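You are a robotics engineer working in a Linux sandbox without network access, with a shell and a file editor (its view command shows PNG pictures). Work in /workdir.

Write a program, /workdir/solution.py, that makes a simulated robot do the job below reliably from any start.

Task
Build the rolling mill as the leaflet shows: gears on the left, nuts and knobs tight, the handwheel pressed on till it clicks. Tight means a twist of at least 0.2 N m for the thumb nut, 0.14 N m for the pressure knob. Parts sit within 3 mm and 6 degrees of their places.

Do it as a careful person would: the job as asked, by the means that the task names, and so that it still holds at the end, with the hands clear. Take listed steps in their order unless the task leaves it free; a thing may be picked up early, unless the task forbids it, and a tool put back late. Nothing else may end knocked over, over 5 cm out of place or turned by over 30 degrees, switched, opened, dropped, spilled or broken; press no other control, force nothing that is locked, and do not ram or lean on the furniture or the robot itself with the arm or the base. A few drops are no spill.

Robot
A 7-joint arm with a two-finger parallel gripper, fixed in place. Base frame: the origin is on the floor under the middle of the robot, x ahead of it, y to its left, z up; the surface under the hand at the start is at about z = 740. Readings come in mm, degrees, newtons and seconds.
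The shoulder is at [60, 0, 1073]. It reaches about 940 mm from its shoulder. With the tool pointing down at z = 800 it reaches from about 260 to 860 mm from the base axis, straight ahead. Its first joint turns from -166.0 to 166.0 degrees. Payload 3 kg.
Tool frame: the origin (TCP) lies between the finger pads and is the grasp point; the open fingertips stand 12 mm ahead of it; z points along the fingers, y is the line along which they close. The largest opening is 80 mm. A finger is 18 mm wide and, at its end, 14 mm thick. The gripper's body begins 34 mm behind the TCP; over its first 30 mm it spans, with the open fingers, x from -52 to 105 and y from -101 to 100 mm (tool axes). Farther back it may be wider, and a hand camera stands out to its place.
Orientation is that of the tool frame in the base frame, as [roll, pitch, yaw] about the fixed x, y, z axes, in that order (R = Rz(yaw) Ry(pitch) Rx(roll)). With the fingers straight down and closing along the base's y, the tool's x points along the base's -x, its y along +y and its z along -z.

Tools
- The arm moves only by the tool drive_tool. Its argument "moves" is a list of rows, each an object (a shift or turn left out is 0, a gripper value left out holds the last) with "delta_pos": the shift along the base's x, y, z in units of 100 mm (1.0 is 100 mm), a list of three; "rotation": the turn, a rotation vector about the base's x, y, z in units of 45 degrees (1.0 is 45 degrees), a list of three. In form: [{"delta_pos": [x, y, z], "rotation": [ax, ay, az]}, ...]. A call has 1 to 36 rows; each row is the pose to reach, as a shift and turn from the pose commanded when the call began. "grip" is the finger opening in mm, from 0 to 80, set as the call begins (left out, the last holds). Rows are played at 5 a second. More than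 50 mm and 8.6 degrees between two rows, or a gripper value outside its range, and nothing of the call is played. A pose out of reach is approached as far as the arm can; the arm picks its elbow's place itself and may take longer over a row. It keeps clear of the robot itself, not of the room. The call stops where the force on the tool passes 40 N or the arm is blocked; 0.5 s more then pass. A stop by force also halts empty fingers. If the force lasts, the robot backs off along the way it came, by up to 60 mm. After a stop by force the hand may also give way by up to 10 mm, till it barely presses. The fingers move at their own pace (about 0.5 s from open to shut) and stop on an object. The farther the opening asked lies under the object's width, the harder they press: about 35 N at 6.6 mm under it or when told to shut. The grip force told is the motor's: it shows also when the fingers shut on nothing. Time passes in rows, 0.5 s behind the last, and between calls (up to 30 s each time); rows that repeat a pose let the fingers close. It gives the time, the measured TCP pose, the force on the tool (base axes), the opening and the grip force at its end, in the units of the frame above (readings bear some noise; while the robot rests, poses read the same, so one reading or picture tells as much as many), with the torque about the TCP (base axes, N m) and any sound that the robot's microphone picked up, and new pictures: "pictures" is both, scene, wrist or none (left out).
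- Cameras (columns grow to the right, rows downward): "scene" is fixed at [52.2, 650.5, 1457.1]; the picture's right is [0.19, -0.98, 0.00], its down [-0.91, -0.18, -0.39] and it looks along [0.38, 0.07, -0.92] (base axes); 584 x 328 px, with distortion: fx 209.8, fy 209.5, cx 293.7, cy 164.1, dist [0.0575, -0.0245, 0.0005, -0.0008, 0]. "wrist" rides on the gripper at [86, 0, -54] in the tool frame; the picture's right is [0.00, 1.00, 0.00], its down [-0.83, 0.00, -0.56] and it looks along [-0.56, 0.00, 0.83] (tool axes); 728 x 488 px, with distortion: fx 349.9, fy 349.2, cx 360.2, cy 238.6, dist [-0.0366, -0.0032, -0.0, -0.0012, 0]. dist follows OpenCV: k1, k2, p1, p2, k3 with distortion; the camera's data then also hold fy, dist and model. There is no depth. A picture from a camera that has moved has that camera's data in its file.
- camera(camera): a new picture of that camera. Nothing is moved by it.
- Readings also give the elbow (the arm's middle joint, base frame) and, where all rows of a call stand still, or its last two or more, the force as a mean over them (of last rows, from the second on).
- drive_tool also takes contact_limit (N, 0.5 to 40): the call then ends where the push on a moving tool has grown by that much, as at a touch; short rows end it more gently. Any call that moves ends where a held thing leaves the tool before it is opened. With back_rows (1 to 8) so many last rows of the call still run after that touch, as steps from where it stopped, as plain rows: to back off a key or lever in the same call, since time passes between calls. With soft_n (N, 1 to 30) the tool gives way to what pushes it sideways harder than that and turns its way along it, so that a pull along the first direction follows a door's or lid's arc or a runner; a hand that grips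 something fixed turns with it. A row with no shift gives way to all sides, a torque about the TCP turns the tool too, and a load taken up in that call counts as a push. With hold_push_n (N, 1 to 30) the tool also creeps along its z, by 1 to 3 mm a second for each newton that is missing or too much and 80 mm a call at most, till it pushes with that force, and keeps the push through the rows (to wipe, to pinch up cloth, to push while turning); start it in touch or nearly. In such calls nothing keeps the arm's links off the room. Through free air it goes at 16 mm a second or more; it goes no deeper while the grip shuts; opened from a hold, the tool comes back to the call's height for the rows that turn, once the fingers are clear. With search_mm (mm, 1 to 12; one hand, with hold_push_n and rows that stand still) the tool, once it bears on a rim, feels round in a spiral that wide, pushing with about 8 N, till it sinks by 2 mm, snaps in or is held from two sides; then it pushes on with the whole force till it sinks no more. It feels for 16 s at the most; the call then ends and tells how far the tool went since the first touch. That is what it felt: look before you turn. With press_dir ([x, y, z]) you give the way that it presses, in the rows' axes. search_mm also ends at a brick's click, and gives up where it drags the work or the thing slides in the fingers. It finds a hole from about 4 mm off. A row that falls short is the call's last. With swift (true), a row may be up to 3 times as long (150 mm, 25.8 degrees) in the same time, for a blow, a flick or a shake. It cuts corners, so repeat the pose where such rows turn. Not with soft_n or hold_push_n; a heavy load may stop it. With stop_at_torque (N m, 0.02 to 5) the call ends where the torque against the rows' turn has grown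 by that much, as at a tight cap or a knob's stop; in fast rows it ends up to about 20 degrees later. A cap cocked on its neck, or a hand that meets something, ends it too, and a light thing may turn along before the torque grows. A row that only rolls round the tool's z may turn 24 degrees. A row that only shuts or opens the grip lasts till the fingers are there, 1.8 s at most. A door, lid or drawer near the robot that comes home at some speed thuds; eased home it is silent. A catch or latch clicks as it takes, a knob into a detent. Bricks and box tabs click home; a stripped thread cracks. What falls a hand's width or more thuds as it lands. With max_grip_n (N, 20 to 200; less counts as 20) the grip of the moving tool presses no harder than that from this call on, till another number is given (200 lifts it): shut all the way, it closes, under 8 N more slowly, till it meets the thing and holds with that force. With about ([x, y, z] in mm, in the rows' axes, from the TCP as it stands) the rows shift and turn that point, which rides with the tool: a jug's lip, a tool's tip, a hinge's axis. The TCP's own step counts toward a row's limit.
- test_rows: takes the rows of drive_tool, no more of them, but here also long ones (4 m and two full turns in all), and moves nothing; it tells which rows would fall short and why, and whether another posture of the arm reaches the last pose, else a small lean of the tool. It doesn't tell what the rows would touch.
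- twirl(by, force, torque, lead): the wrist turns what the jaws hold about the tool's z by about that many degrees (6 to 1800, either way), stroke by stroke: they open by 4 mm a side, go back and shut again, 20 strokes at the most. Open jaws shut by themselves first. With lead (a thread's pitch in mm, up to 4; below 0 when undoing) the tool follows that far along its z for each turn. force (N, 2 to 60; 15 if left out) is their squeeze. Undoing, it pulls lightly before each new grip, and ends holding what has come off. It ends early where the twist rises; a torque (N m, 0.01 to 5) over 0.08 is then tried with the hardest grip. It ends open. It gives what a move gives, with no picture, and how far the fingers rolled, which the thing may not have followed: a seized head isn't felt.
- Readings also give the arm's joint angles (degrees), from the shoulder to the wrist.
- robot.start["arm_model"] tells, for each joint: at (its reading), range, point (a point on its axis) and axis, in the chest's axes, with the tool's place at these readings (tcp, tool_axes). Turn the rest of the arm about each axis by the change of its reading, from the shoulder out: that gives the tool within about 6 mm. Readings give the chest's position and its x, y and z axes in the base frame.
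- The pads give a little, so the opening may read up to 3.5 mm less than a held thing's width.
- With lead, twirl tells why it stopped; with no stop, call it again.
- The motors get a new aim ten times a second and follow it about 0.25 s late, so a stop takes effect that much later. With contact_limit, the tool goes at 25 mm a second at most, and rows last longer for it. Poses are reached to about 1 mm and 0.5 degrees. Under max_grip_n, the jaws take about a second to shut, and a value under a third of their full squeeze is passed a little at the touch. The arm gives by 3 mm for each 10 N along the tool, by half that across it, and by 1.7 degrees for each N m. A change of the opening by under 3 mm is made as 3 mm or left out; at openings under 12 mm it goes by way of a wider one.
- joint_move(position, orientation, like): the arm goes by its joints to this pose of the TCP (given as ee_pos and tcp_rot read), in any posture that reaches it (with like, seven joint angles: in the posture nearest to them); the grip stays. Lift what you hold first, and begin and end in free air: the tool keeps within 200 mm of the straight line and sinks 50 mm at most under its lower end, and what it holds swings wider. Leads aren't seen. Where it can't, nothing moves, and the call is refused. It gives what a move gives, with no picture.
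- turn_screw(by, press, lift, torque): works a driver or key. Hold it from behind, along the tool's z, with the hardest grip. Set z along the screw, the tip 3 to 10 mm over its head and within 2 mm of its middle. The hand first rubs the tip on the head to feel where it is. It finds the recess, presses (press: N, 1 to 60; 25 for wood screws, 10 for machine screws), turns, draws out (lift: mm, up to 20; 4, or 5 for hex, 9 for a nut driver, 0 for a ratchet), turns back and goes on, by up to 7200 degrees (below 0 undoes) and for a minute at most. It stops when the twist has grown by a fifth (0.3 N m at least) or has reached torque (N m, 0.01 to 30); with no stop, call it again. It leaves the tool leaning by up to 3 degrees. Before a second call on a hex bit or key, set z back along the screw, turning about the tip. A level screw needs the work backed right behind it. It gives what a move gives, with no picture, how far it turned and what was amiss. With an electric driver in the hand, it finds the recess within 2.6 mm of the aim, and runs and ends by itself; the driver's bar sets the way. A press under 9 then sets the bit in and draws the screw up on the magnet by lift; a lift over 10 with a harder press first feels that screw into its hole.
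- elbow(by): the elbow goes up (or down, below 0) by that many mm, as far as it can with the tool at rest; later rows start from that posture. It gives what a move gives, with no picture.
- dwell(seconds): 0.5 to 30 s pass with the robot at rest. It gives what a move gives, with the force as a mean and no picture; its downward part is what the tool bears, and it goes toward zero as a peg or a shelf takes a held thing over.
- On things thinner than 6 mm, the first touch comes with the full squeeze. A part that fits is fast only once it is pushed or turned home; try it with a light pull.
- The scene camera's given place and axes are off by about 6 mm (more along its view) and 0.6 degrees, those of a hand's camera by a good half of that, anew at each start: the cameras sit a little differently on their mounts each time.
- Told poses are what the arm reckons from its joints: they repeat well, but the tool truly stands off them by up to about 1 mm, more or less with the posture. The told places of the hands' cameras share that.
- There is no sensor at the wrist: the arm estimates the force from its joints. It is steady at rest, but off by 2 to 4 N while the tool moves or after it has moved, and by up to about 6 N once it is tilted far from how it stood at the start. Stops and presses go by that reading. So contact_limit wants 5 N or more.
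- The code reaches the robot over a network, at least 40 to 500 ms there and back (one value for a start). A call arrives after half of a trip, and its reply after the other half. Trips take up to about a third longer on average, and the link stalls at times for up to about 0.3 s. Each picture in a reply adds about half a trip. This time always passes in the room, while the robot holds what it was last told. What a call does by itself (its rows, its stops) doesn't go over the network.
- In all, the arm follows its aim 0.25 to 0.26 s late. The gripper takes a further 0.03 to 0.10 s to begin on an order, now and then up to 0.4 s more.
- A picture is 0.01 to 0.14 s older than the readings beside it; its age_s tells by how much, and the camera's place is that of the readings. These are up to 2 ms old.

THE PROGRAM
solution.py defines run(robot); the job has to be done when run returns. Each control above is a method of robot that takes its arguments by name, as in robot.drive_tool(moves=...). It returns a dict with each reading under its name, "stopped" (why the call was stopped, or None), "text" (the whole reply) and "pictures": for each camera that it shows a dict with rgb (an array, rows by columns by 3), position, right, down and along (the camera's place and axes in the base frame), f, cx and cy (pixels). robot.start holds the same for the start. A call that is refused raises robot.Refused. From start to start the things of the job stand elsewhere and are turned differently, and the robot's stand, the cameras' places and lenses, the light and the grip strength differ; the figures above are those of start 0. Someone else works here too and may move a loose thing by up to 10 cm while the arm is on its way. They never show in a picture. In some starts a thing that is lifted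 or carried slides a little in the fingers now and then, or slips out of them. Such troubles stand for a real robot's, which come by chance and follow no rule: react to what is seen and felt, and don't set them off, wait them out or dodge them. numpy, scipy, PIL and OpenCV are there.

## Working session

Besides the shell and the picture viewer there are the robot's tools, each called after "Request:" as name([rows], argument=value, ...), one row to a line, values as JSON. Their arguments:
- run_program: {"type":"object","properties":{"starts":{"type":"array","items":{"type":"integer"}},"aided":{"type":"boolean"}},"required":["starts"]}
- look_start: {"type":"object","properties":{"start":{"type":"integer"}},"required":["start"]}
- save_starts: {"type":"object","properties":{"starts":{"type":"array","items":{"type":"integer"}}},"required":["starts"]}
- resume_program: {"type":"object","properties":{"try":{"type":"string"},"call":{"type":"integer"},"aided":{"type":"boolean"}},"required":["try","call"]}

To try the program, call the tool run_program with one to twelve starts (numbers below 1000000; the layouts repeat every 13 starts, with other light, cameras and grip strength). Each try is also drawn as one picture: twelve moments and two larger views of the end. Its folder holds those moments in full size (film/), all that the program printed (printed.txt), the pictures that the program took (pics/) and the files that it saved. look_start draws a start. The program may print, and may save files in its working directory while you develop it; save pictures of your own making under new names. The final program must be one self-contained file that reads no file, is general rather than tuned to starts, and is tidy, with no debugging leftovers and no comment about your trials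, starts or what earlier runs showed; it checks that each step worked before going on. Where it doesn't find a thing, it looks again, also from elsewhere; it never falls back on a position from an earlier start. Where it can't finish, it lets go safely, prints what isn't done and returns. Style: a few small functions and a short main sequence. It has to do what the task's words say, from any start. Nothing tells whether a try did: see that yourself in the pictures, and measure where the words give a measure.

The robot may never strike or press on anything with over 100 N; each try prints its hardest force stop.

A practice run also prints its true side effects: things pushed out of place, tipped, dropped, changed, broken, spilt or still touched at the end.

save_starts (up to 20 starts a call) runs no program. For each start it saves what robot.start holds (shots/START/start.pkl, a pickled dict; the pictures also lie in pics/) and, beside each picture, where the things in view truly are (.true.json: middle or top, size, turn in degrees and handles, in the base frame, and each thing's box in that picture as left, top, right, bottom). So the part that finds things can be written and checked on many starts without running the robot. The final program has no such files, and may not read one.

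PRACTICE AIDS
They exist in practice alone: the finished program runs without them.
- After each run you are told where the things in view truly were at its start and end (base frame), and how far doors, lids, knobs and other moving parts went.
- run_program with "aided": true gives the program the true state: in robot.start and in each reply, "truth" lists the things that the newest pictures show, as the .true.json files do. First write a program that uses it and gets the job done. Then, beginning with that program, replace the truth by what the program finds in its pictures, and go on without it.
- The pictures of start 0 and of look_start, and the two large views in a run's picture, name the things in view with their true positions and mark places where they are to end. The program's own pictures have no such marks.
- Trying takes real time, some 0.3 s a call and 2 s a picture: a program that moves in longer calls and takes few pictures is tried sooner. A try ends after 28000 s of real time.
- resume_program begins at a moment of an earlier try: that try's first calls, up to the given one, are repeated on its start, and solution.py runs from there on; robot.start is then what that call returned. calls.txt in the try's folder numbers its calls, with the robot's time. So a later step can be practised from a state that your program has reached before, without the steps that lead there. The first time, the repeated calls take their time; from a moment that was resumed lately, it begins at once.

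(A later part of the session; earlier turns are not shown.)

Request:
run_program(starts=[13,14,15,16,17,18,19,20,21,22,23,24], aided=true)

```text
start 13: the program did not end by itself; ended at 69 s after 38 calls; force stops 0; side effects: none; picture: runs/025_start13/film.png
truly, at the start (base frame, mm): short bearing middle [251.0, 831.0, 749.0], turned -142.0 degrees; tall bearing middle [65.0, 647.0, 756.0], turned -52.0 degrees; black bearing middle [-76.0, 704.0, 754.0], turned 150.0 degrees; short bearing middle [226.0, 322.0, 749.0], turned -58.0 degrees; tall bearing middle [206.0, 433.0, 756.0], turned -19.0 degrees; black bearing middle [512.0, 302.0, 754.0], turned 148.0 degrees; grooved roller middle [18.0, 767.0, 764.0], turned 46.0 degrees; plain roller middle [75.0, 817.0, 764.0], turned -130.0 degrees; mill bridge middle [413.0, 550.0, 756.0], turned -122.0 degrees; thumb nut middle [90.0, 700.0, 747.0], turned 140.0 degrees; pressure knob middle [390.0, 264.0, 752.0], turned -55.0 degrees; thumb nut middle [47.0, 547.0, 747.0], turned -38.0 degrees; pressure knob middle [514.0, 486.0, 752.0], turned -130.0 degrees; red handwheel middle [317.0, 400.0, 758.0], turned -61.0 degrees; screw holder middle [467.0, 410.0, 748.0], turned -45.0 degrees
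truly, at the end (base frame, mm): short bearing middle [251.0, 831.0, 749.0], turned -142.0 degrees; tall bearing middle [65.0, 647.0, 756.0], turned -52.0 degrees; black bearing middle [-76.0, 704.0, 754.0], turned 150.0 degrees; short bearing middle [226.0, 322.0, 749.0], turned -58.0 degrees; tall bearing middle [206.0, 433.0, 756.0], turned -19.0 degrees; black bearing middle [512.0, 302.0, 754.0], turned 148.0 degrees; grooved roller middle [18.0, 767.0, 764.0], turned 46.0 degrees; plain roller middle [75.0, 817.0, 764.0], turned -130.0 degrees; mill bridge middle [413.0, 550.0, 756.0], turned -122.0 degrees; thumb nut middle [90.0, 700.0, 747.0], turned 140.0 degrees; pressure knob middle [390.0, 264.0, 752.0], turned -55.0 degrees; thumb nut middle [47.0, 547.0, 747.0], turned -38.0 degrees; pressure knob middle [514.0, 486.0, 752.0], turned -130.0 degrees; red handwheel middle [317.0, 400.0, 758.0], turned -61.0 degrees; roller rest middle [46.0, 792.0, 746.0], turned -40.0 degrees
mill 8 [222.8 597.3 740. ] [-0.1  0.3 -5.2] [0.04 0.04 0.05] 4

start 14: the program did not end by itself; ended at 75 s after 32 calls; force stops 0; side effects: none; picture: runs/025_start14/film.png
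truly, at the start (base frame, mm): short bearing middle [53.0, 701.0, 749.0], turned 70.0 degrees; tall bearing middle [149.0, 595.0, 756.0], turned -148.0 degrees; black bearing middle [395.0, 744.0, 754.0], turned -68.0 degrees; short bearing middle [553.0, 316.0, 749.0], turned 151.0 degrees; tall bearing middle [460.0, 349.0, 756.0], turned 38.0 degrees; black bearing middle [493.0, 207.0, 754.0], turned 112.0 degrees; grooved roller middle [154.0, 771.0, 764.0], turned 39.0 degrees; plain roller middle [217.0, 812.0, 764.0], turned -138.0 degrees; mill bridge middle [536.0, 573.0, 756.0], turned 48.0 degrees; thumb nut middle [199.0, 525.0, 747.0], turned -148.0 degrees; pressure knob middle [681.0, 284.0, 752.0], turned -40.0 degrees; thumb nut middle [244.0, 591.0, 747.0], turned 14.0 degrees; pressure knob middle [727.0, 555.0, 752.0], turned -3.0 degrees; red handwheel middle [445.0, 483.0, 758.0], turned -46.0 degrees
truly, at the end (base frame, mm): short bearing middle [53.0, 701.0, 749.0], turned 70.0 degrees; tall bearing middle [149.0, 595.0, 756.0], turned -148.0 degrees; black bearing middle [395.0, 744.0, 754.0], turned -68.0 degrees; short bearing middle [553.0, 316.0, 749.0], turned 151.0 degrees; tall bearing middle [460.0, 349.0, 756.0], turned 38.0 degrees; black bearing middle [493.0, 207.0, 754.0], turned 112.0 degrees; grooved roller middle [154.0, 771.0, 764.0], turned 39.0 degrees; plain roller middle [217.0, 812.0, 764.0], turned -138.0 degrees; mill bridge middle [536.0, 573.0, 756.0], turned 48.0 degrees; thumb nut middle [199.0, 525.0, 747.0], turned -148.0 degrees; pressure knob middle [681.0, 284.0, 752.0], turned -40.0 degrees; thumb nut middle [244.0, 591.0, 747.0], turned 14.0 degrees; pressure knob middle [727.0, 555.0, 752.0],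 turned -3.0 degrees; red handwheel middle [445.0, 483.0, 758.0], turned -46.0 degrees; roller rest middle [185.0, 792.0, 746.0], turned -48.0 degrees
mill 8 [364. 598. 740.] [-1.5  2.3  3.2] [-0.13  0.38 -0.37] 4

start 15: the program ran to its end; ended at 90 s after 39 calls; force stops 0; side effects: none; picture: runs/025_start15/film.png
truly, at the start (base frame, mm): short bearing middle [194.0, 452.0, 749.0], turned -64.0 degrees; tall bearing middle [79.0, 657.0, 756.0], turned 87.0 degrees; black bearing middle [-29.0, 723.0, 754.0], turned -103.0 degrees; short bearing middle [136.0, 487.0, 749.0], turned -24.0 degrees; tall bearing middle [256.0, 276.0, 756.0], turned -129.0 degrees; black bearing middle [403.0, 269.0, 754.0], turned 143.0 degrees; grooved roller middle [151.0, 702.0, 764.0], turned 54.0 degrees; plain roller middle [201.0, 758.0, 764.0], turned -123.0 degrees; mill bridge middle [445.0, 501.0, 756.0], turned 94.0 degrees; thumb nut middle [80.0, 524.0, 747.0], turned -63.0 degrees; pressure knob middle [462.0, 355.0, 770.0], turned -47.0 degrees; thumb nut middle [295.0, 407.0, 747.0], turned -38.0 degrees; pressure knob middle [509.0, 291.0, 752.0], turned -116.0 degrees; red handwheel middle [346.0, 338.0, 758.0], turned -144.0 degrees; screw holder middle [488.0, 379.0, 748.0], turned -47.0 degrees
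truly, at the end (base frame, mm): short bearing middle [194.0, 452.0, 749.0], turned -64.0 degrees; tall bearing middle [79.0, 657.0, 756.0], turned 87.0 degrees; black bearing middle [-29.0, 723.0, 754.0], turned -103.0 degrees; short bearing middle [136.0, 487.0, 749.0], turned -24.0 degrees; tall bearing middle [256.0, 276.0, 756.0], turned -129.0 degrees; black bearing middle [403.0, 269.0, 754.0], turned 143.0 degrees; grooved roller middle [151.0, 702.0, 764.0], turned 54.0 degrees; plain roller middle [201.0, 758.0, 764.0], turned -123.0 degrees; mill bridge middle [445.0, 501.0, 756.0], turned 94.0 degrees; thumb nut middle [80.0, 524.0, 747.0], turned -63.0 degrees; pressure knob middle [462.0, 355.0, 770.0], turned -47.0 degrees; thumb nut middle [295.0, 407.0, 747.0], turned -38.0 degrees; pressure knob middle [509.0, 291.0, 752.0], turned -116.0 degrees; red handwheel middle [346.0, 338.0, 758.0], turned -144.0 degrees; roller rest middle [176.0, 730.0, 746.0], turned -33.0 degrees; screw holder middle [488.0, 379.0, 748.0], turned -47.0 degrees
mill 8 [258.6 562.1 740. ] [ 1.9 -2.  -3.1] [ 0.59 -0.05  0.61] 42
14 ['grooved', 'plain', 'knob', 'rest'] 106 89.8

start 16: the program did not end by itself; ended at 75 s after 32 calls; force stops 0; side effects: none; picture: runs/025_start16/film.png
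truly, at the start (base frame, mm): short bearing middle [153.0, 596.0, 749.0], turned -169.0 degrees; tall bearing middle [28.0, 700.0, 756.0], turned 53.0 degrees; black bearing middle [83.0, 630.0, 754.0], turned 126.0 degrees; short bearing middle [638.0, 559.0, 749.0], turned -154.0 degrees; tall bearing middle [439.0, 308.0, 756.0], turned 69.0 degrees; black bearing middle [521.0, 497.0, 754.0], turned 97.0 degrees; grooved roller middle [101.0, 765.0, 764.0], turned 26.0 degrees; plain roller middle [171.0, 791.0, 764.0], turned -151.0 degrees; mill bridge middle [470.0, 556.0, 756.0], turned 41.0 degrees; thumb nut middle [108.0, 477.0, 747.0], turned -84.0 degrees; pressure knob middle [548.0, 318.0, 752.0], turned -54.0 degrees; thumb nut middle [203.0, 572.0, 747.0], turned -138.0 degrees; pressure knob middle [610.0, 490.0, 770.0], turned -49.0 degrees; red handwheel middle [347.0, 402.0, 758.0], turned -30.0 degrees
truly, at the end (base frame, mm): short bearing middle [153.0, 596.0, 749.0], turned -169.0 degrees; tall bearing middle [28.0, 700.0, 756.0], turned 53.0 degrees; black bearing middle [83.0, 630.0, 754.0], turned 126.0 degrees; short bearing middle [638.0, 559.0, 749.0], turned -154.0 degrees; tall bearing middle [439.0, 308.0, 756.0], turned 69.0 degrees; black bearing middle [521.0, 497.0, 754.0], turned 97.0 degrees; grooved roller middle [101.0, 765.0, 764.0], turned 26.0 degrees; plain roller middle [171.0, 791.0, 764.0], turned -151.0 degrees; mill bridge middle [470.0, 556.0, 756.0], turned 41.0 degrees; thumb nut middle [108.0, 477.0, 747.0], turned -84.0 degrees; pressure knob middle [548.0, 318.0, 752.0], turned -54.0 degrees; thumb nut middle [203.0, 572.0, 747.0], turned -138.0 degrees; pressure knob middle [610.0, 490.0, 770.0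], turned -49.0 degrees; red handwheel middle [347.0, 402.0, 758.0], turned -30.0 degrees; roller rest middle [136.0, 778.0, 746.0], turned -61.0 degrees
mill 8 [293.6 597.4 740. ] [-1.1 -2.   3.9] [-0.21  0.26  0.04] 4

start 17: the program ran to its end; ended at 77 s after 32 calls; force stops 0; side effects: none; picture: runs/025_start17/film.png
truly, at the start (base frame, mm): short bearing middle [145.0, 645.0, 749.0], turned -139.0 degrees; tall bearing middle [60.0, 630.0, 756.0], turned 72.0 degrees; black bearing middle [469.0, 662.0, 754.0], turned 144.0 degrees; short bearing middle [682.0, 378.0, 749.0], turned -136.0 degrees; tall bearing middle [372.0, 444.0, 756.0], turned -179.0 degrees; black bearing middle [394.0, 275.0, 754.0], turned -6.0 degrees; grooved roller middle [172.0, 747.0, 764.0], turned 55.0 degrees; plain roller middle [220.0, 804.0, 764.0], turned -122.0 degrees; mill bridge middle [542.0, 558.0, 756.0], turned -42.0 degrees; thumb nut middle [196.0, 596.0, 747.0], turned 5.0 degrees; pressure knob middle [612.0, 468.0, 752.0], turned 55.0 degrees; thumb nut middle [234.0, 637.0, 747.0], turned -136.0 degrees; pressure knob middle [579.0, 367.0, 770.0], turned -16.0 degrees; red handwheel middle [441.0, 397.0, 758.0], turned -43.0 degrees; roller rest middle [196.0, 776.0, 746.0], turned -31.0 degrees
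truly, at the end (base frame, mm): short bearing middle [145.0, 645.0, 749.0], turned -139.0 degrees; tall bearing middle [60.0, 630.0, 756.0], turned 72.0 degrees; black bearing middle [469.0, 662.0, 754.0], turned 144.0 degrees; short bearing middle [682.0, 378.0, 749.0], turned -136.0 degrees; tall bearing middle [372.0, 444.0, 756.0], turned -179.0 degrees; black bearing middle [394.0, 275.0, 754.0], turned -6.0 degrees; grooved roller middle [172.0, 747.0, 764.0], turned 55.0 degrees; plain roller middle [220.0, 804.0, 764.0], turned -122.0 degrees; mill bridge middle [542.0, 558.0, 756.0], turned -42.0 degrees; thumb nut middle [196.0, 596.0, 747.0], turned 5.0 degrees; pressure knob middle [612.0, 468.0, 752.0], turned 55.0 degrees; thumb nut middle [234.0, 637.0, 747.0], turned -136.0 degrees; pressure knob middle [579.0, 367.0, 770.0], turned -16.0 degrees; red handwheel middle [441.0, 397.0, 758.0], turned -43.0 degrees; roller rest middle [196.0, 776.0, 746.0], turned -31.0 degrees; screw holder middle [569.0, 333.0, 748.0], turned -16.0 degrees
mill 8 [362.9 597.4 740. ] [ 2.6  0.1 -4.6] [0.4  0.36 0.21] 4
14 ['black', 'grooved', 'plain', 'bridge', 'knob', 'rest'] 123 76.7

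start 18: the program ran to its end; ended at 66 s after 32 calls; force stops 0; side effects: none; picture: runs/025_start18/film.png
truly, at the start (base frame, mm): short bearing middle [8.0, 572.0, 749.0], turned -85.0 degrees; tall bearing middle [174.0, 474.0, 756.0], turned -116.0 degrees; black bearing middle [327.0, 653.0, 754.0], turned 65.0 degrees; short bearing middle [420.0, 635.0, 749.0], turned 79.0 degrees; tall bearing middle [289.0, 330.0, 756.0], turned 65.0 degrees; black bearing middle [233.0, 443.0, 754.0], turned -26.0 degrees; grooved roller middle [125.0, 747.0, 764.0], turned 52.0 degrees; plain roller middle [176.0, 802.0, 764.0], turned -124.0 degrees; mill bridge middle [467.0, 508.0, 756.0], turned -68.0 degrees; thumb nut middle [68.0, 551.0, 747.0], turned 107.0 degrees; pressure knob middle [431.0, 200.0, 752.0], turned 32.0 degrees; thumb nut middle [38.0, 486.0, 747.0], turned -57.0 degrees; pressure knob middle [450.0, 300.0, 770.0], turned -35.0 degrees; red handwheel middle [347.0, 405.0, 758.0], turned -25.0 degrees; roller rest middle [150.0, 775.0, 746.0], turned -34.0 degrees; screw holder middle [430.0, 272.0, 748.0], turned -35.0 degrees
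truly, at the end (base frame, mm): short bearing middle [8.0, 572.0, 749.0], turned -85.0 degrees; tall bearing middle [174.0, 474.0, 756.0], turned -116.0 degrees; black bearing middle [327.0, 653.0, 754.0], turned 65.0 degrees; short bearing middle [420.0, 635.0, 749.0], turned 79.0 degrees; tall bearing middle [289.0, 330.0, 756.0], turned 65.0 degrees; black bearing middle [233.0, 443.0, 754.0], turned -26.0 degrees; grooved roller middle [125.0, 747.0, 764.0], turned 52.0 degrees; plain roller middle [176.0, 802.0, 764.0], turned -124.0 degrees; mill bridge middle [467.0, 508.0, 756.0], turned -68.0 degrees; thumb nut middle [68.0, 551.0, 747.0], turned 107.0 degrees; pressure knob middle [431.0, 200.0, 752.0], turned 32.0 degrees; thumb nut middle [38.0, 486.0, 747.0], turned -57.0 degrees; pressure knob middle [450.0, 300.0, 770.0], turned -35.0 degrees; red handwheel middle [347.0, 405.0, 758.0], turned -25.0 degrees; screw holder middle [430.0, 272.0, 748.0], turned -35.0 degrees
mill 8 [258.8 562.3 740. ] [-3.5  0.3  6.2] [ 0.06  0.33 -0.51] 28
14 ['tall', 'black', 'grooved', 'plain', 'knob', 'rest'] 129 65.5

start 19: the program ran to its end; ended at 84 s after 37 calls; force stops 0; side effects: none; picture: runs/025_start19/film.png
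truly, at the start (base frame, mm): short bearing middle [327.0, 665.0, 749.0], turned -119.0 degrees; tall bearing middle [286.0, 755.0, 756.0], turned -136.0 degrees; black bearing middle [-77.0, 796.0, 754.0], turned 149.0 degrees; short bearing middle [424.0, 244.0, 749.0], turned 126.0 degrees; tall bearing middle [370.0, 607.0, 756.0], turned 83.0 degrees; black bearing middle [572.0, 402.0, 754.0], turned -141.0 degrees; grooved roller middle [46.0, 769.0, 764.0], turned 35.0 degrees; plain roller middle [111.0, 807.0, 764.0], turned -142.0 degrees; mill bridge middle [436.0, 526.0, 756.0], turned 45.0 degrees; pressure knob middle [473.0, 335.0, 752.0], turned -173.0 degrees; thumb nut middle [214.0, 430.0, 747.0], turned 117.0 degrees; pressure knob middle [577.0, 560.0, 752.0], turned 108.0 degrees; red handwheel middle [332.0, 404.0, 758.0], turned -63.0 degrees; screw holder middle [467.0, 410.0, 748.0], turned -45.0 degrees
truly, at the end (base frame, mm): short bearing middle [327.0, 665.0, 749.0], turned -119.0 degrees; tall bearing middle [286.0, 755.0, 756.0], turned -136.0 degrees; black bearing middle [-77.0, 796.0, 754.0], turned 149.0 degrees; short bearing middle [424.0, 244.0, 749.0], turned 126.0 degrees; tall bearing middle [370.0, 607.0, 756.0], turned 83.0 degrees; black bearing middle [572.0, 402.0, 754.0], turned -141.0 degrees; grooved roller middle [46.0, 769.0, 764.0], turned 35.0 degrees; plain roller middle [111.0, 807.0, 764.0], turned -142.0 degrees; mill bridge middle [436.0, 526.0, 756.0], turned 45.0 degrees; thumb nut middle [24.0, 580.0, 747.0], turned 27.0 degrees; pressure knob middle [473.0, 335.0, 752.0], turned -173.0 degrees; thumb nut middle [214.0, 430.0, 747.0], turned 117.0 degrees; pressure knob middle [577.0, 560.0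, 752.0], turned 108.0 degrees; red handwheel middle [332.0, 404.0, 758.0], turned -63.0 degrees; roller rest middle [78.0, 788.0, 746.0], turned -51.0 degrees
mill 8 [222.5 597.5 740. ] [-3.1 -1.3 -5. ] [-0.55  0.27  0.15] 27
14 ['tall', 'grooved', 'plain', 'rest'] 104 84.0

start 20: the program ran to its end; ended at 82 s after 35 calls; force stops 0; side effects: none; picture: runs/025_start20/film.png
truly, at the start (base frame, mm): short bearing middle [4.0, 583.0, 749.0], turned 66.0 degrees; tall bearing middle [93.0, 638.0, 756.0], turned -35.0 degrees; black bearing middle [357.0, 629.0, 754.0], turned -76.0 degrees; short bearing middle [238.0, 388.0, 749.0], turned -116.0 degrees; tall bearing middle [226.0, 474.0, 756.0], turned 49.0 degrees; black bearing middle [290.0, 249.0, 754.0], turned -127.0 degrees; grooved roller middle [142.0, 731.0, 764.0], turned 29.0 degrees; plain roller middle [210.0, 761.0, 764.0], turned -148.0 degrees; mill bridge middle [434.0, 536.0, 756.0], turned -78.0 degrees; thumb nut middle [84.0, 496.0, 747.0], turned -107.0 degrees; pressure knob middle [355.0, 191.0, 752.0], turned -98.0 degrees; thumb nut middle [114.0, 453.0, 747.0], turned 135.0 degrees; pressure knob middle [469.0, 393.0, 752.0], turned 117.0 degrees; red handwheel middle [320.0, 431.0, 758.0], turned -65.0 degrees; screw holder middle [512.0, 356.0, 748.0], turned -45.0 degrees; leaflet middle [464.0, 794.0, 873.0], turned -49.0 degrees
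truly, at the end (base frame, mm): short bearing middle [4.0, 583.0, 749.0], turned 66.0 degrees; tall bearing middle [93.0, 638.0, 756.0], turned -35.0 degrees; black bearing middle [357.0, 629.0, 754.0], turned -76.0 degrees; short bearing middle [238.0, 388.0, 749.0], turned -116.0 degrees; tall bearing middle [226.0, 474.0, 756.0], turned 49.0 degrees; black bearing middle [290.0, 249.0, 754.0], turned -127.0 degrees; grooved roller middle [142.0, 731.0, 764.0], turned 29.0 degrees; plain roller middle [210.0, 761.0, 764.0], turned -148.0 degrees; mill bridge middle [434.0, 536.0, 756.0], turned -78.0 degrees; thumb nut middle [84.0, 496.0, 747.0], turned -107.0 degrees; pressure knob middle [355.0, 191.0, 752.0], turned -98.0 degrees; thumb nut middle [114.0, 453.0, 747.0], turned 135.0 degrees; pressure knob middle [469.0, 393.0, 752.0], turned 117.0 degrees; red handwheel middle [320.0, 431.0, 758.0], turned -65.0 degrees; roller rest middle [176.0, 746.0, 746.0], turned -57.0 degrees
mill 8 [258.7 561.4 740. ] [-4.2 -1.2  0.7] [-0.76  1.07  0.24] 4
13 ['tall', 'black', 'grooved', 'plain', 'bridge', 'knob', 'wheel', 'holder', 'rest'] 93 81.8

start 21: the program ran to its end; ended at 86 s after 32 calls; force stops 0; side effects: none; picture: runs/025_start21/film.png
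truly, at the start (base frame, mm): short bearing middle [508.0, 543.0, 749.0], turned 71.0 degrees; tall bearing middle [694.0, 259.0, 756.0], turned -115.0 degrees; black bearing middle [385.0, 397.0, 754.0], turned -129.0 degrees; short bearing middle [393.0, 78.0, 749.0], turned -81.0 degrees; tall bearing middle [728.0, 161.0, 756.0], turned -103.0 degrees; black bearing middle [450.0, -65.0, 754.0], turned 174.0 degrees; grooved roller middle [621.0, 413.0, 764.0], turned -16.0 degrees; plain roller middle [691.0, 385.0, 764.0], turned 167.0 degrees; mill bridge middle [687.0, -59.0, 756.0], turned -175.0 degrees; thumb nut middle [514.0, 284.0, 747.0], turned -120.0 degrees; pressure knob middle [553.0, -97.0, 752.0], turned -128.0 degrees; thumb nut middle [479.0, 158.0, 747.0], turned -71.0 degrees; pressure knob middle [714.0, -252.0, 752.0], turned -37.0 degrees; red handwheel middle [530.0, 6.0, 758.0], turned -80.0 degrees
truly, at the end (base frame, mm): short bearing middle [508.0, 543.0, 749.0], turned 71.0 degrees; tall bearing middle [694.0, 259.0, 756.0], turned -115.0 degrees; black bearing middle [385.0, 397.0, 754.0], turned -129.0 degrees; short bearing middle [393.0, 78.0, 749.0], turned -81.0 degrees; tall bearing middle [728.0, 161.0, 756.0], turned -103.0 degrees; black bearing middle [450.0, -65.0, 754.0], turned 174.0 degrees; grooved roller middle [621.0, 413.0, 764.0], turned -16.0 degrees; plain roller middle [691.0, 385.0, 764.0], turned 167.0 degrees; mill bridge middle [687.0, -59.0, 756.0], turned -175.0 degrees; thumb nut middle [514.0, 284.0, 747.0], turned -120.0 degrees; pressure knob middle [553.0, -97.0, 752.0], turned -128.0 degrees; thumb nut middle [479.0, 158.0, 747.0], turned -71.0 degrees; red handwheel middle [530.0,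 6.0, 758.0], turned -80.0 degrees; roller rest middle [656.0, 399.0, 746.0], turned -103.0 degrees
mill 8 [580.1 165.5 740. ] [-4.1 -0.6 -4.7] [-0.11  0.56 -0.31] 27
14 ['tall', 'grooved', 'plain', 'rest'] 91 85.4

start 22: the program ran to its end; ended at 69 s after 32 calls; force stops 0; side effects: none; picture: runs/025_start22/film.png
truly, at the start (base frame, mm): short bearing middle [446.0, 419.0, 749.0], turned 161.0 degrees; tall bearing middle [726.0, 301.0, 756.0], turned 178.0 degrees; black bearing middle [490.0, 516.0, 754.0], turned -174.0 degrees; short bearing middle [383.0, 358.0, 749.0], turned -124.0 degrees; tall bearing middle [478.0, 342.0, 756.0], turned -31.0 degrees; black bearing middle [426.0, -28.0, 754.0], turned -96.0 degrees; grooved roller middle [602.0, 540.0, 764.0], turned -3.0 degrees; plain roller middle [676.0, 529.0, 764.0], turned 180.0 degrees; mill bridge middle [682.0, 105.0, 756.0], turned -175.0 degrees; thumb nut middle [393.0, 455.0, 747.0], turned -155.0 degrees; pressure knob middle [559.0, 32.0, 759.0], turned 72.0 degrees; thumb nut middle [440.0, 210.0, 747.0], turned 69.0 degrees; pressure knob middle [613.0, -44.0, 770.0], turned -118.0 degrees; red handwheel middle [533.0, 140.0, 758.0], turned -116.0 degrees; screw holder middle [582.0, -28.0, 748.0], turned -118.0 degrees
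truly, at the end (base frame, mm): short bearing middle [446.0, 419.0, 749.0], turned 161.0 degrees; tall bearing middle [726.0, 301.0, 756.0], turned 178.0 degrees; black bearing middle [490.0, 516.0, 754.0], turned -174.0 degrees; short bearing middle [383.0, 358.0, 749.0], turned -124.0 degrees; tall bearing middle [478.0, 342.0, 756.0], turned -31.0 degrees; grooved roller middle [602.0, 540.0, 764.0], turned -3.0 degrees; plain roller middle [676.0, 529.0, 764.0], turned 180.0 degrees; mill bridge middle [682.0, 105.0, 756.0], turned -175.0 degrees; thumb nut middle [393.0, 455.0, 747.0], turned -155.0 degrees; pressure knob middle [559.0, 32.0, 759.0], turned 72.0 degrees; thumb nut middle [440.0, 210.0, 747.0], turned 69.0 degrees; pressure knob middle [613.0, -44.0, 770.0], turned -118.0 degrees; red handwheel middle [533.0, 140.0, 758.0], turned -116.0 degrees; roller rest middle [639.0, 535.0, 746.0], turned -90.0 degrees
mill 8 [580.1 314.4 740. ] [3.7 1.3 5.5] [0.56 0.14 0.08] 23
14 ['short', 'tall', 'grooved', 'plain', 'knob', 'rest'] 113 68.3

start 23: the program did not end by itself; ended at 51 s after 31 calls; force stops 0; side effects: none; picture: runs/025_start23/film.png
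truly, at the start (base frame, mm): short bearing middle [546.0, 627.0, 749.0], turned 111.0 degrees; tall bearing middle [375.0, 229.0, 756.0], turned 6.0 degrees; black bearing middle [707.0, 482.0, 754.0], turned 0.0 degrees; short bearing middle [683.0, 194.0, 749.0], turned -52.0 degrees; tall bearing middle [738.0, 320.0, 756.0], turned 46.0 degrees; black bearing middle [789.0, -30.0, 754.0], turned 89.0 degrees; grooved roller middle [523.0, 435.0, 764.0], turned 28.0 degrees; plain roller middle [592.0, 464.0, 764.0], turned -149.0 degrees; mill bridge middle [625.0, 105.0, 756.0], turned -5.0 degrees; thumb nut middle [391.0, 312.0, 747.0], turned -63.0 degrees; pressure knob middle [419.0, -92.0, 752.0], turned 177.0 degrees; thumb nut middle [474.0, 304.0, 747.0], turned -19.0 degrees; pressure knob middle [702.0, -130.0, 752.0], turned -86.0 degrees; red handwheel middle [429.0, 105.0, 758.0], turned -34.0 degrees
truly, at the end (base frame, mm): short bearing middle [546.0, 627.0, 749.0], turned 111.0 degrees; tall bearing middle [375.0, 229.0, 756.0], turned 6.0 degrees; black bearing middle [707.0, 482.0, 754.0], turned 0.0 degrees; short bearing middle [683.0, 194.0, 749.0], turned -52.0 degrees; tall bearing middle [738.0, 320.0, 756.0], turned 46.0 degrees; black bearing middle [789.0, -30.0, 754.0], turned 89.0 degrees; grooved roller middle [523.0, 435.0, 764.0], turned 28.0 degrees; plain roller middle [592.0, 464.0, 764.0], turned -149.0 degrees; mill bridge middle [625.0, 105.0, 756.0], turned -5.0 degrees; thumb nut middle [391.0, 312.0, 747.0], turned -63.0 degrees; pressure knob middle [419.0, -92.0, 752.0], turned 177.0 degrees; thumb nut middle [474.0, 304.0, 747.0], turned -19.0 degrees; pressure knob middle [702.0, -130.0, 752.0], turned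 -86.0 degrees; red handwheel middle [429.0, 105.0, 758.0], turned -34.0 degrees; roller rest middle [557.0, 450.0, 746.0], turned -58.0 degrees
mill 8 [580.4 266.2 740. ] [-1.3  0.5 -0.9] [-0.06 -0.33  0.13] 5

start 24: the program did not end by itself; ended at 85 s after 29 calls; force stops 0; side effects: none; picture: runs/025_start24/film.png
truly, at the start (base frame, mm): short bearing middle [349.0, 407.0, 749.0], turned -80.0 degrees; tall bearing middle [408.0, 723.0, 756.0], turned -119.0 degrees; black bearing middle [370.0, 560.0, 754.0], turned 109.0 degrees; short bearing middle [387.0, 287.0, 749.0], turned -124.0 degrees; tall bearing middle [642.0, 381.0, 756.0], turned -59.0 degrees; black bearing middle [396.0, 226.0, 754.0], turned 160.0 degrees; grooved roller middle [512.0, 621.0, 764.0], turned -7.0 degrees; plain roller middle [585.0, 605.0, 764.0], turned 176.0 degrees; mill bridge middle [622.0, 224.0, 756.0], turned -91.0 degrees; thumb nut middle [425.0, 477.0, 747.0], turned 166.0 degrees; pressure knob middle [510.0, 16.0, 752.0], turned 163.0 degrees; thumb nut middle [434.0, 399.0, 747.0], turned -109.0 degrees; pressure knob middle [752.0, 140.0, 752.0], turned 152.0 degrees; red handwheel middle [490.0, 214.0, 758.0], turned 94.0 degrees
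truly, at the end (base frame, mm): short bearing middle [349.0, 407.0, 749.0], turned -80.0 degrees; tall bearing middle [408.0, 723.0, 756.0], turned -119.0 degrees; black bearing middle [370.0, 560.0, 754.0], turned 109.0 degrees; short bearing middle [387.0, 287.0, 749.0], turned -124.0 degrees; tall bearing middle [642.0, 381.0, 756.0], turned -59.0 degrees; black bearing middle [396.0, 226.0, 754.0], turned 160.0 degrees; grooved roller middle [512.0, 621.0, 764.0], turned -7.0 degrees; plain roller middle [585.0, 605.0, 764.0], turned 176.0 degrees; mill bridge middle [622.0, 224.0, 756.0], turned -91.0 degrees; thumb nut middle [425.0, 477.0, 747.0], turned 166.0 degrees; pressure knob middle [510.0, 16.0, 752.0], turned 163.0 degrees; thumb nut middle [434.0, 399.0, 747.0], turned -109.0 degrees; pressure knob middle [752.0, 140.0, 752.0], turned 152.0 degrees; red handwheel middle [490.0, 214.0, 758.0], turned 94.0 degrees; roller rest middle [549.0, 613.0, 746.0], turned -94.0 degrees; screw holder middle [570.0, 110.0, 748.0], turned -90.0 degrees
mill 8 [531.2 414.  740. ] [-1.3  0.4  5.2] [ 0.28  0.21 -0.16] 27
```

```bash
cd /workdir; free -m; cat /sys/fs/cgroup/memory.max; tail -n 3 runs/025_start13/printed.txt runs/025_start14/printed.txt | cut -c1-300; ls runs/025_start1[3-6]; tail -5 runs/025_start13/calls.txt | cut -c1-200
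```

```text
               total        used        free      shared  buff/cache   available
Mem:            3984         347        3554          13         301        3637
Swap:              0           0           0
==> runs/025_start13/printed.txt <==
mill 8 [222.8 597.3 740. ] [-0.1  0.3 -5.2] [0.04 0.04 0.05] 4

==> runs/025_start14/printed.txt <==
mill 8 [364. 598. 740.] [-1.5  2.3  3.2] [-0.13  0.38 -0.37] 4
runs/025_start13:
calls.txt
film
film.png
pics
printed.txt
solution.py

runs/025_start14:
calls.txt
film
film.png
pics
printed.txt
solution.py

runs/025_start15:
calls.txt
film
film.png
pics
printed.txt
solution.py
survey.pkl

runs/025_start16:
calls.txt
film
film.png
pics
printed.txt
solution.py
34 62.8 s joint_move
35 65.1 s camera
36 66.8 s joint_move
37 68.6 s joint_move
38 68.9 s camera
cat: /sys/fs/cgroup/memory.max: No such file or directory
```

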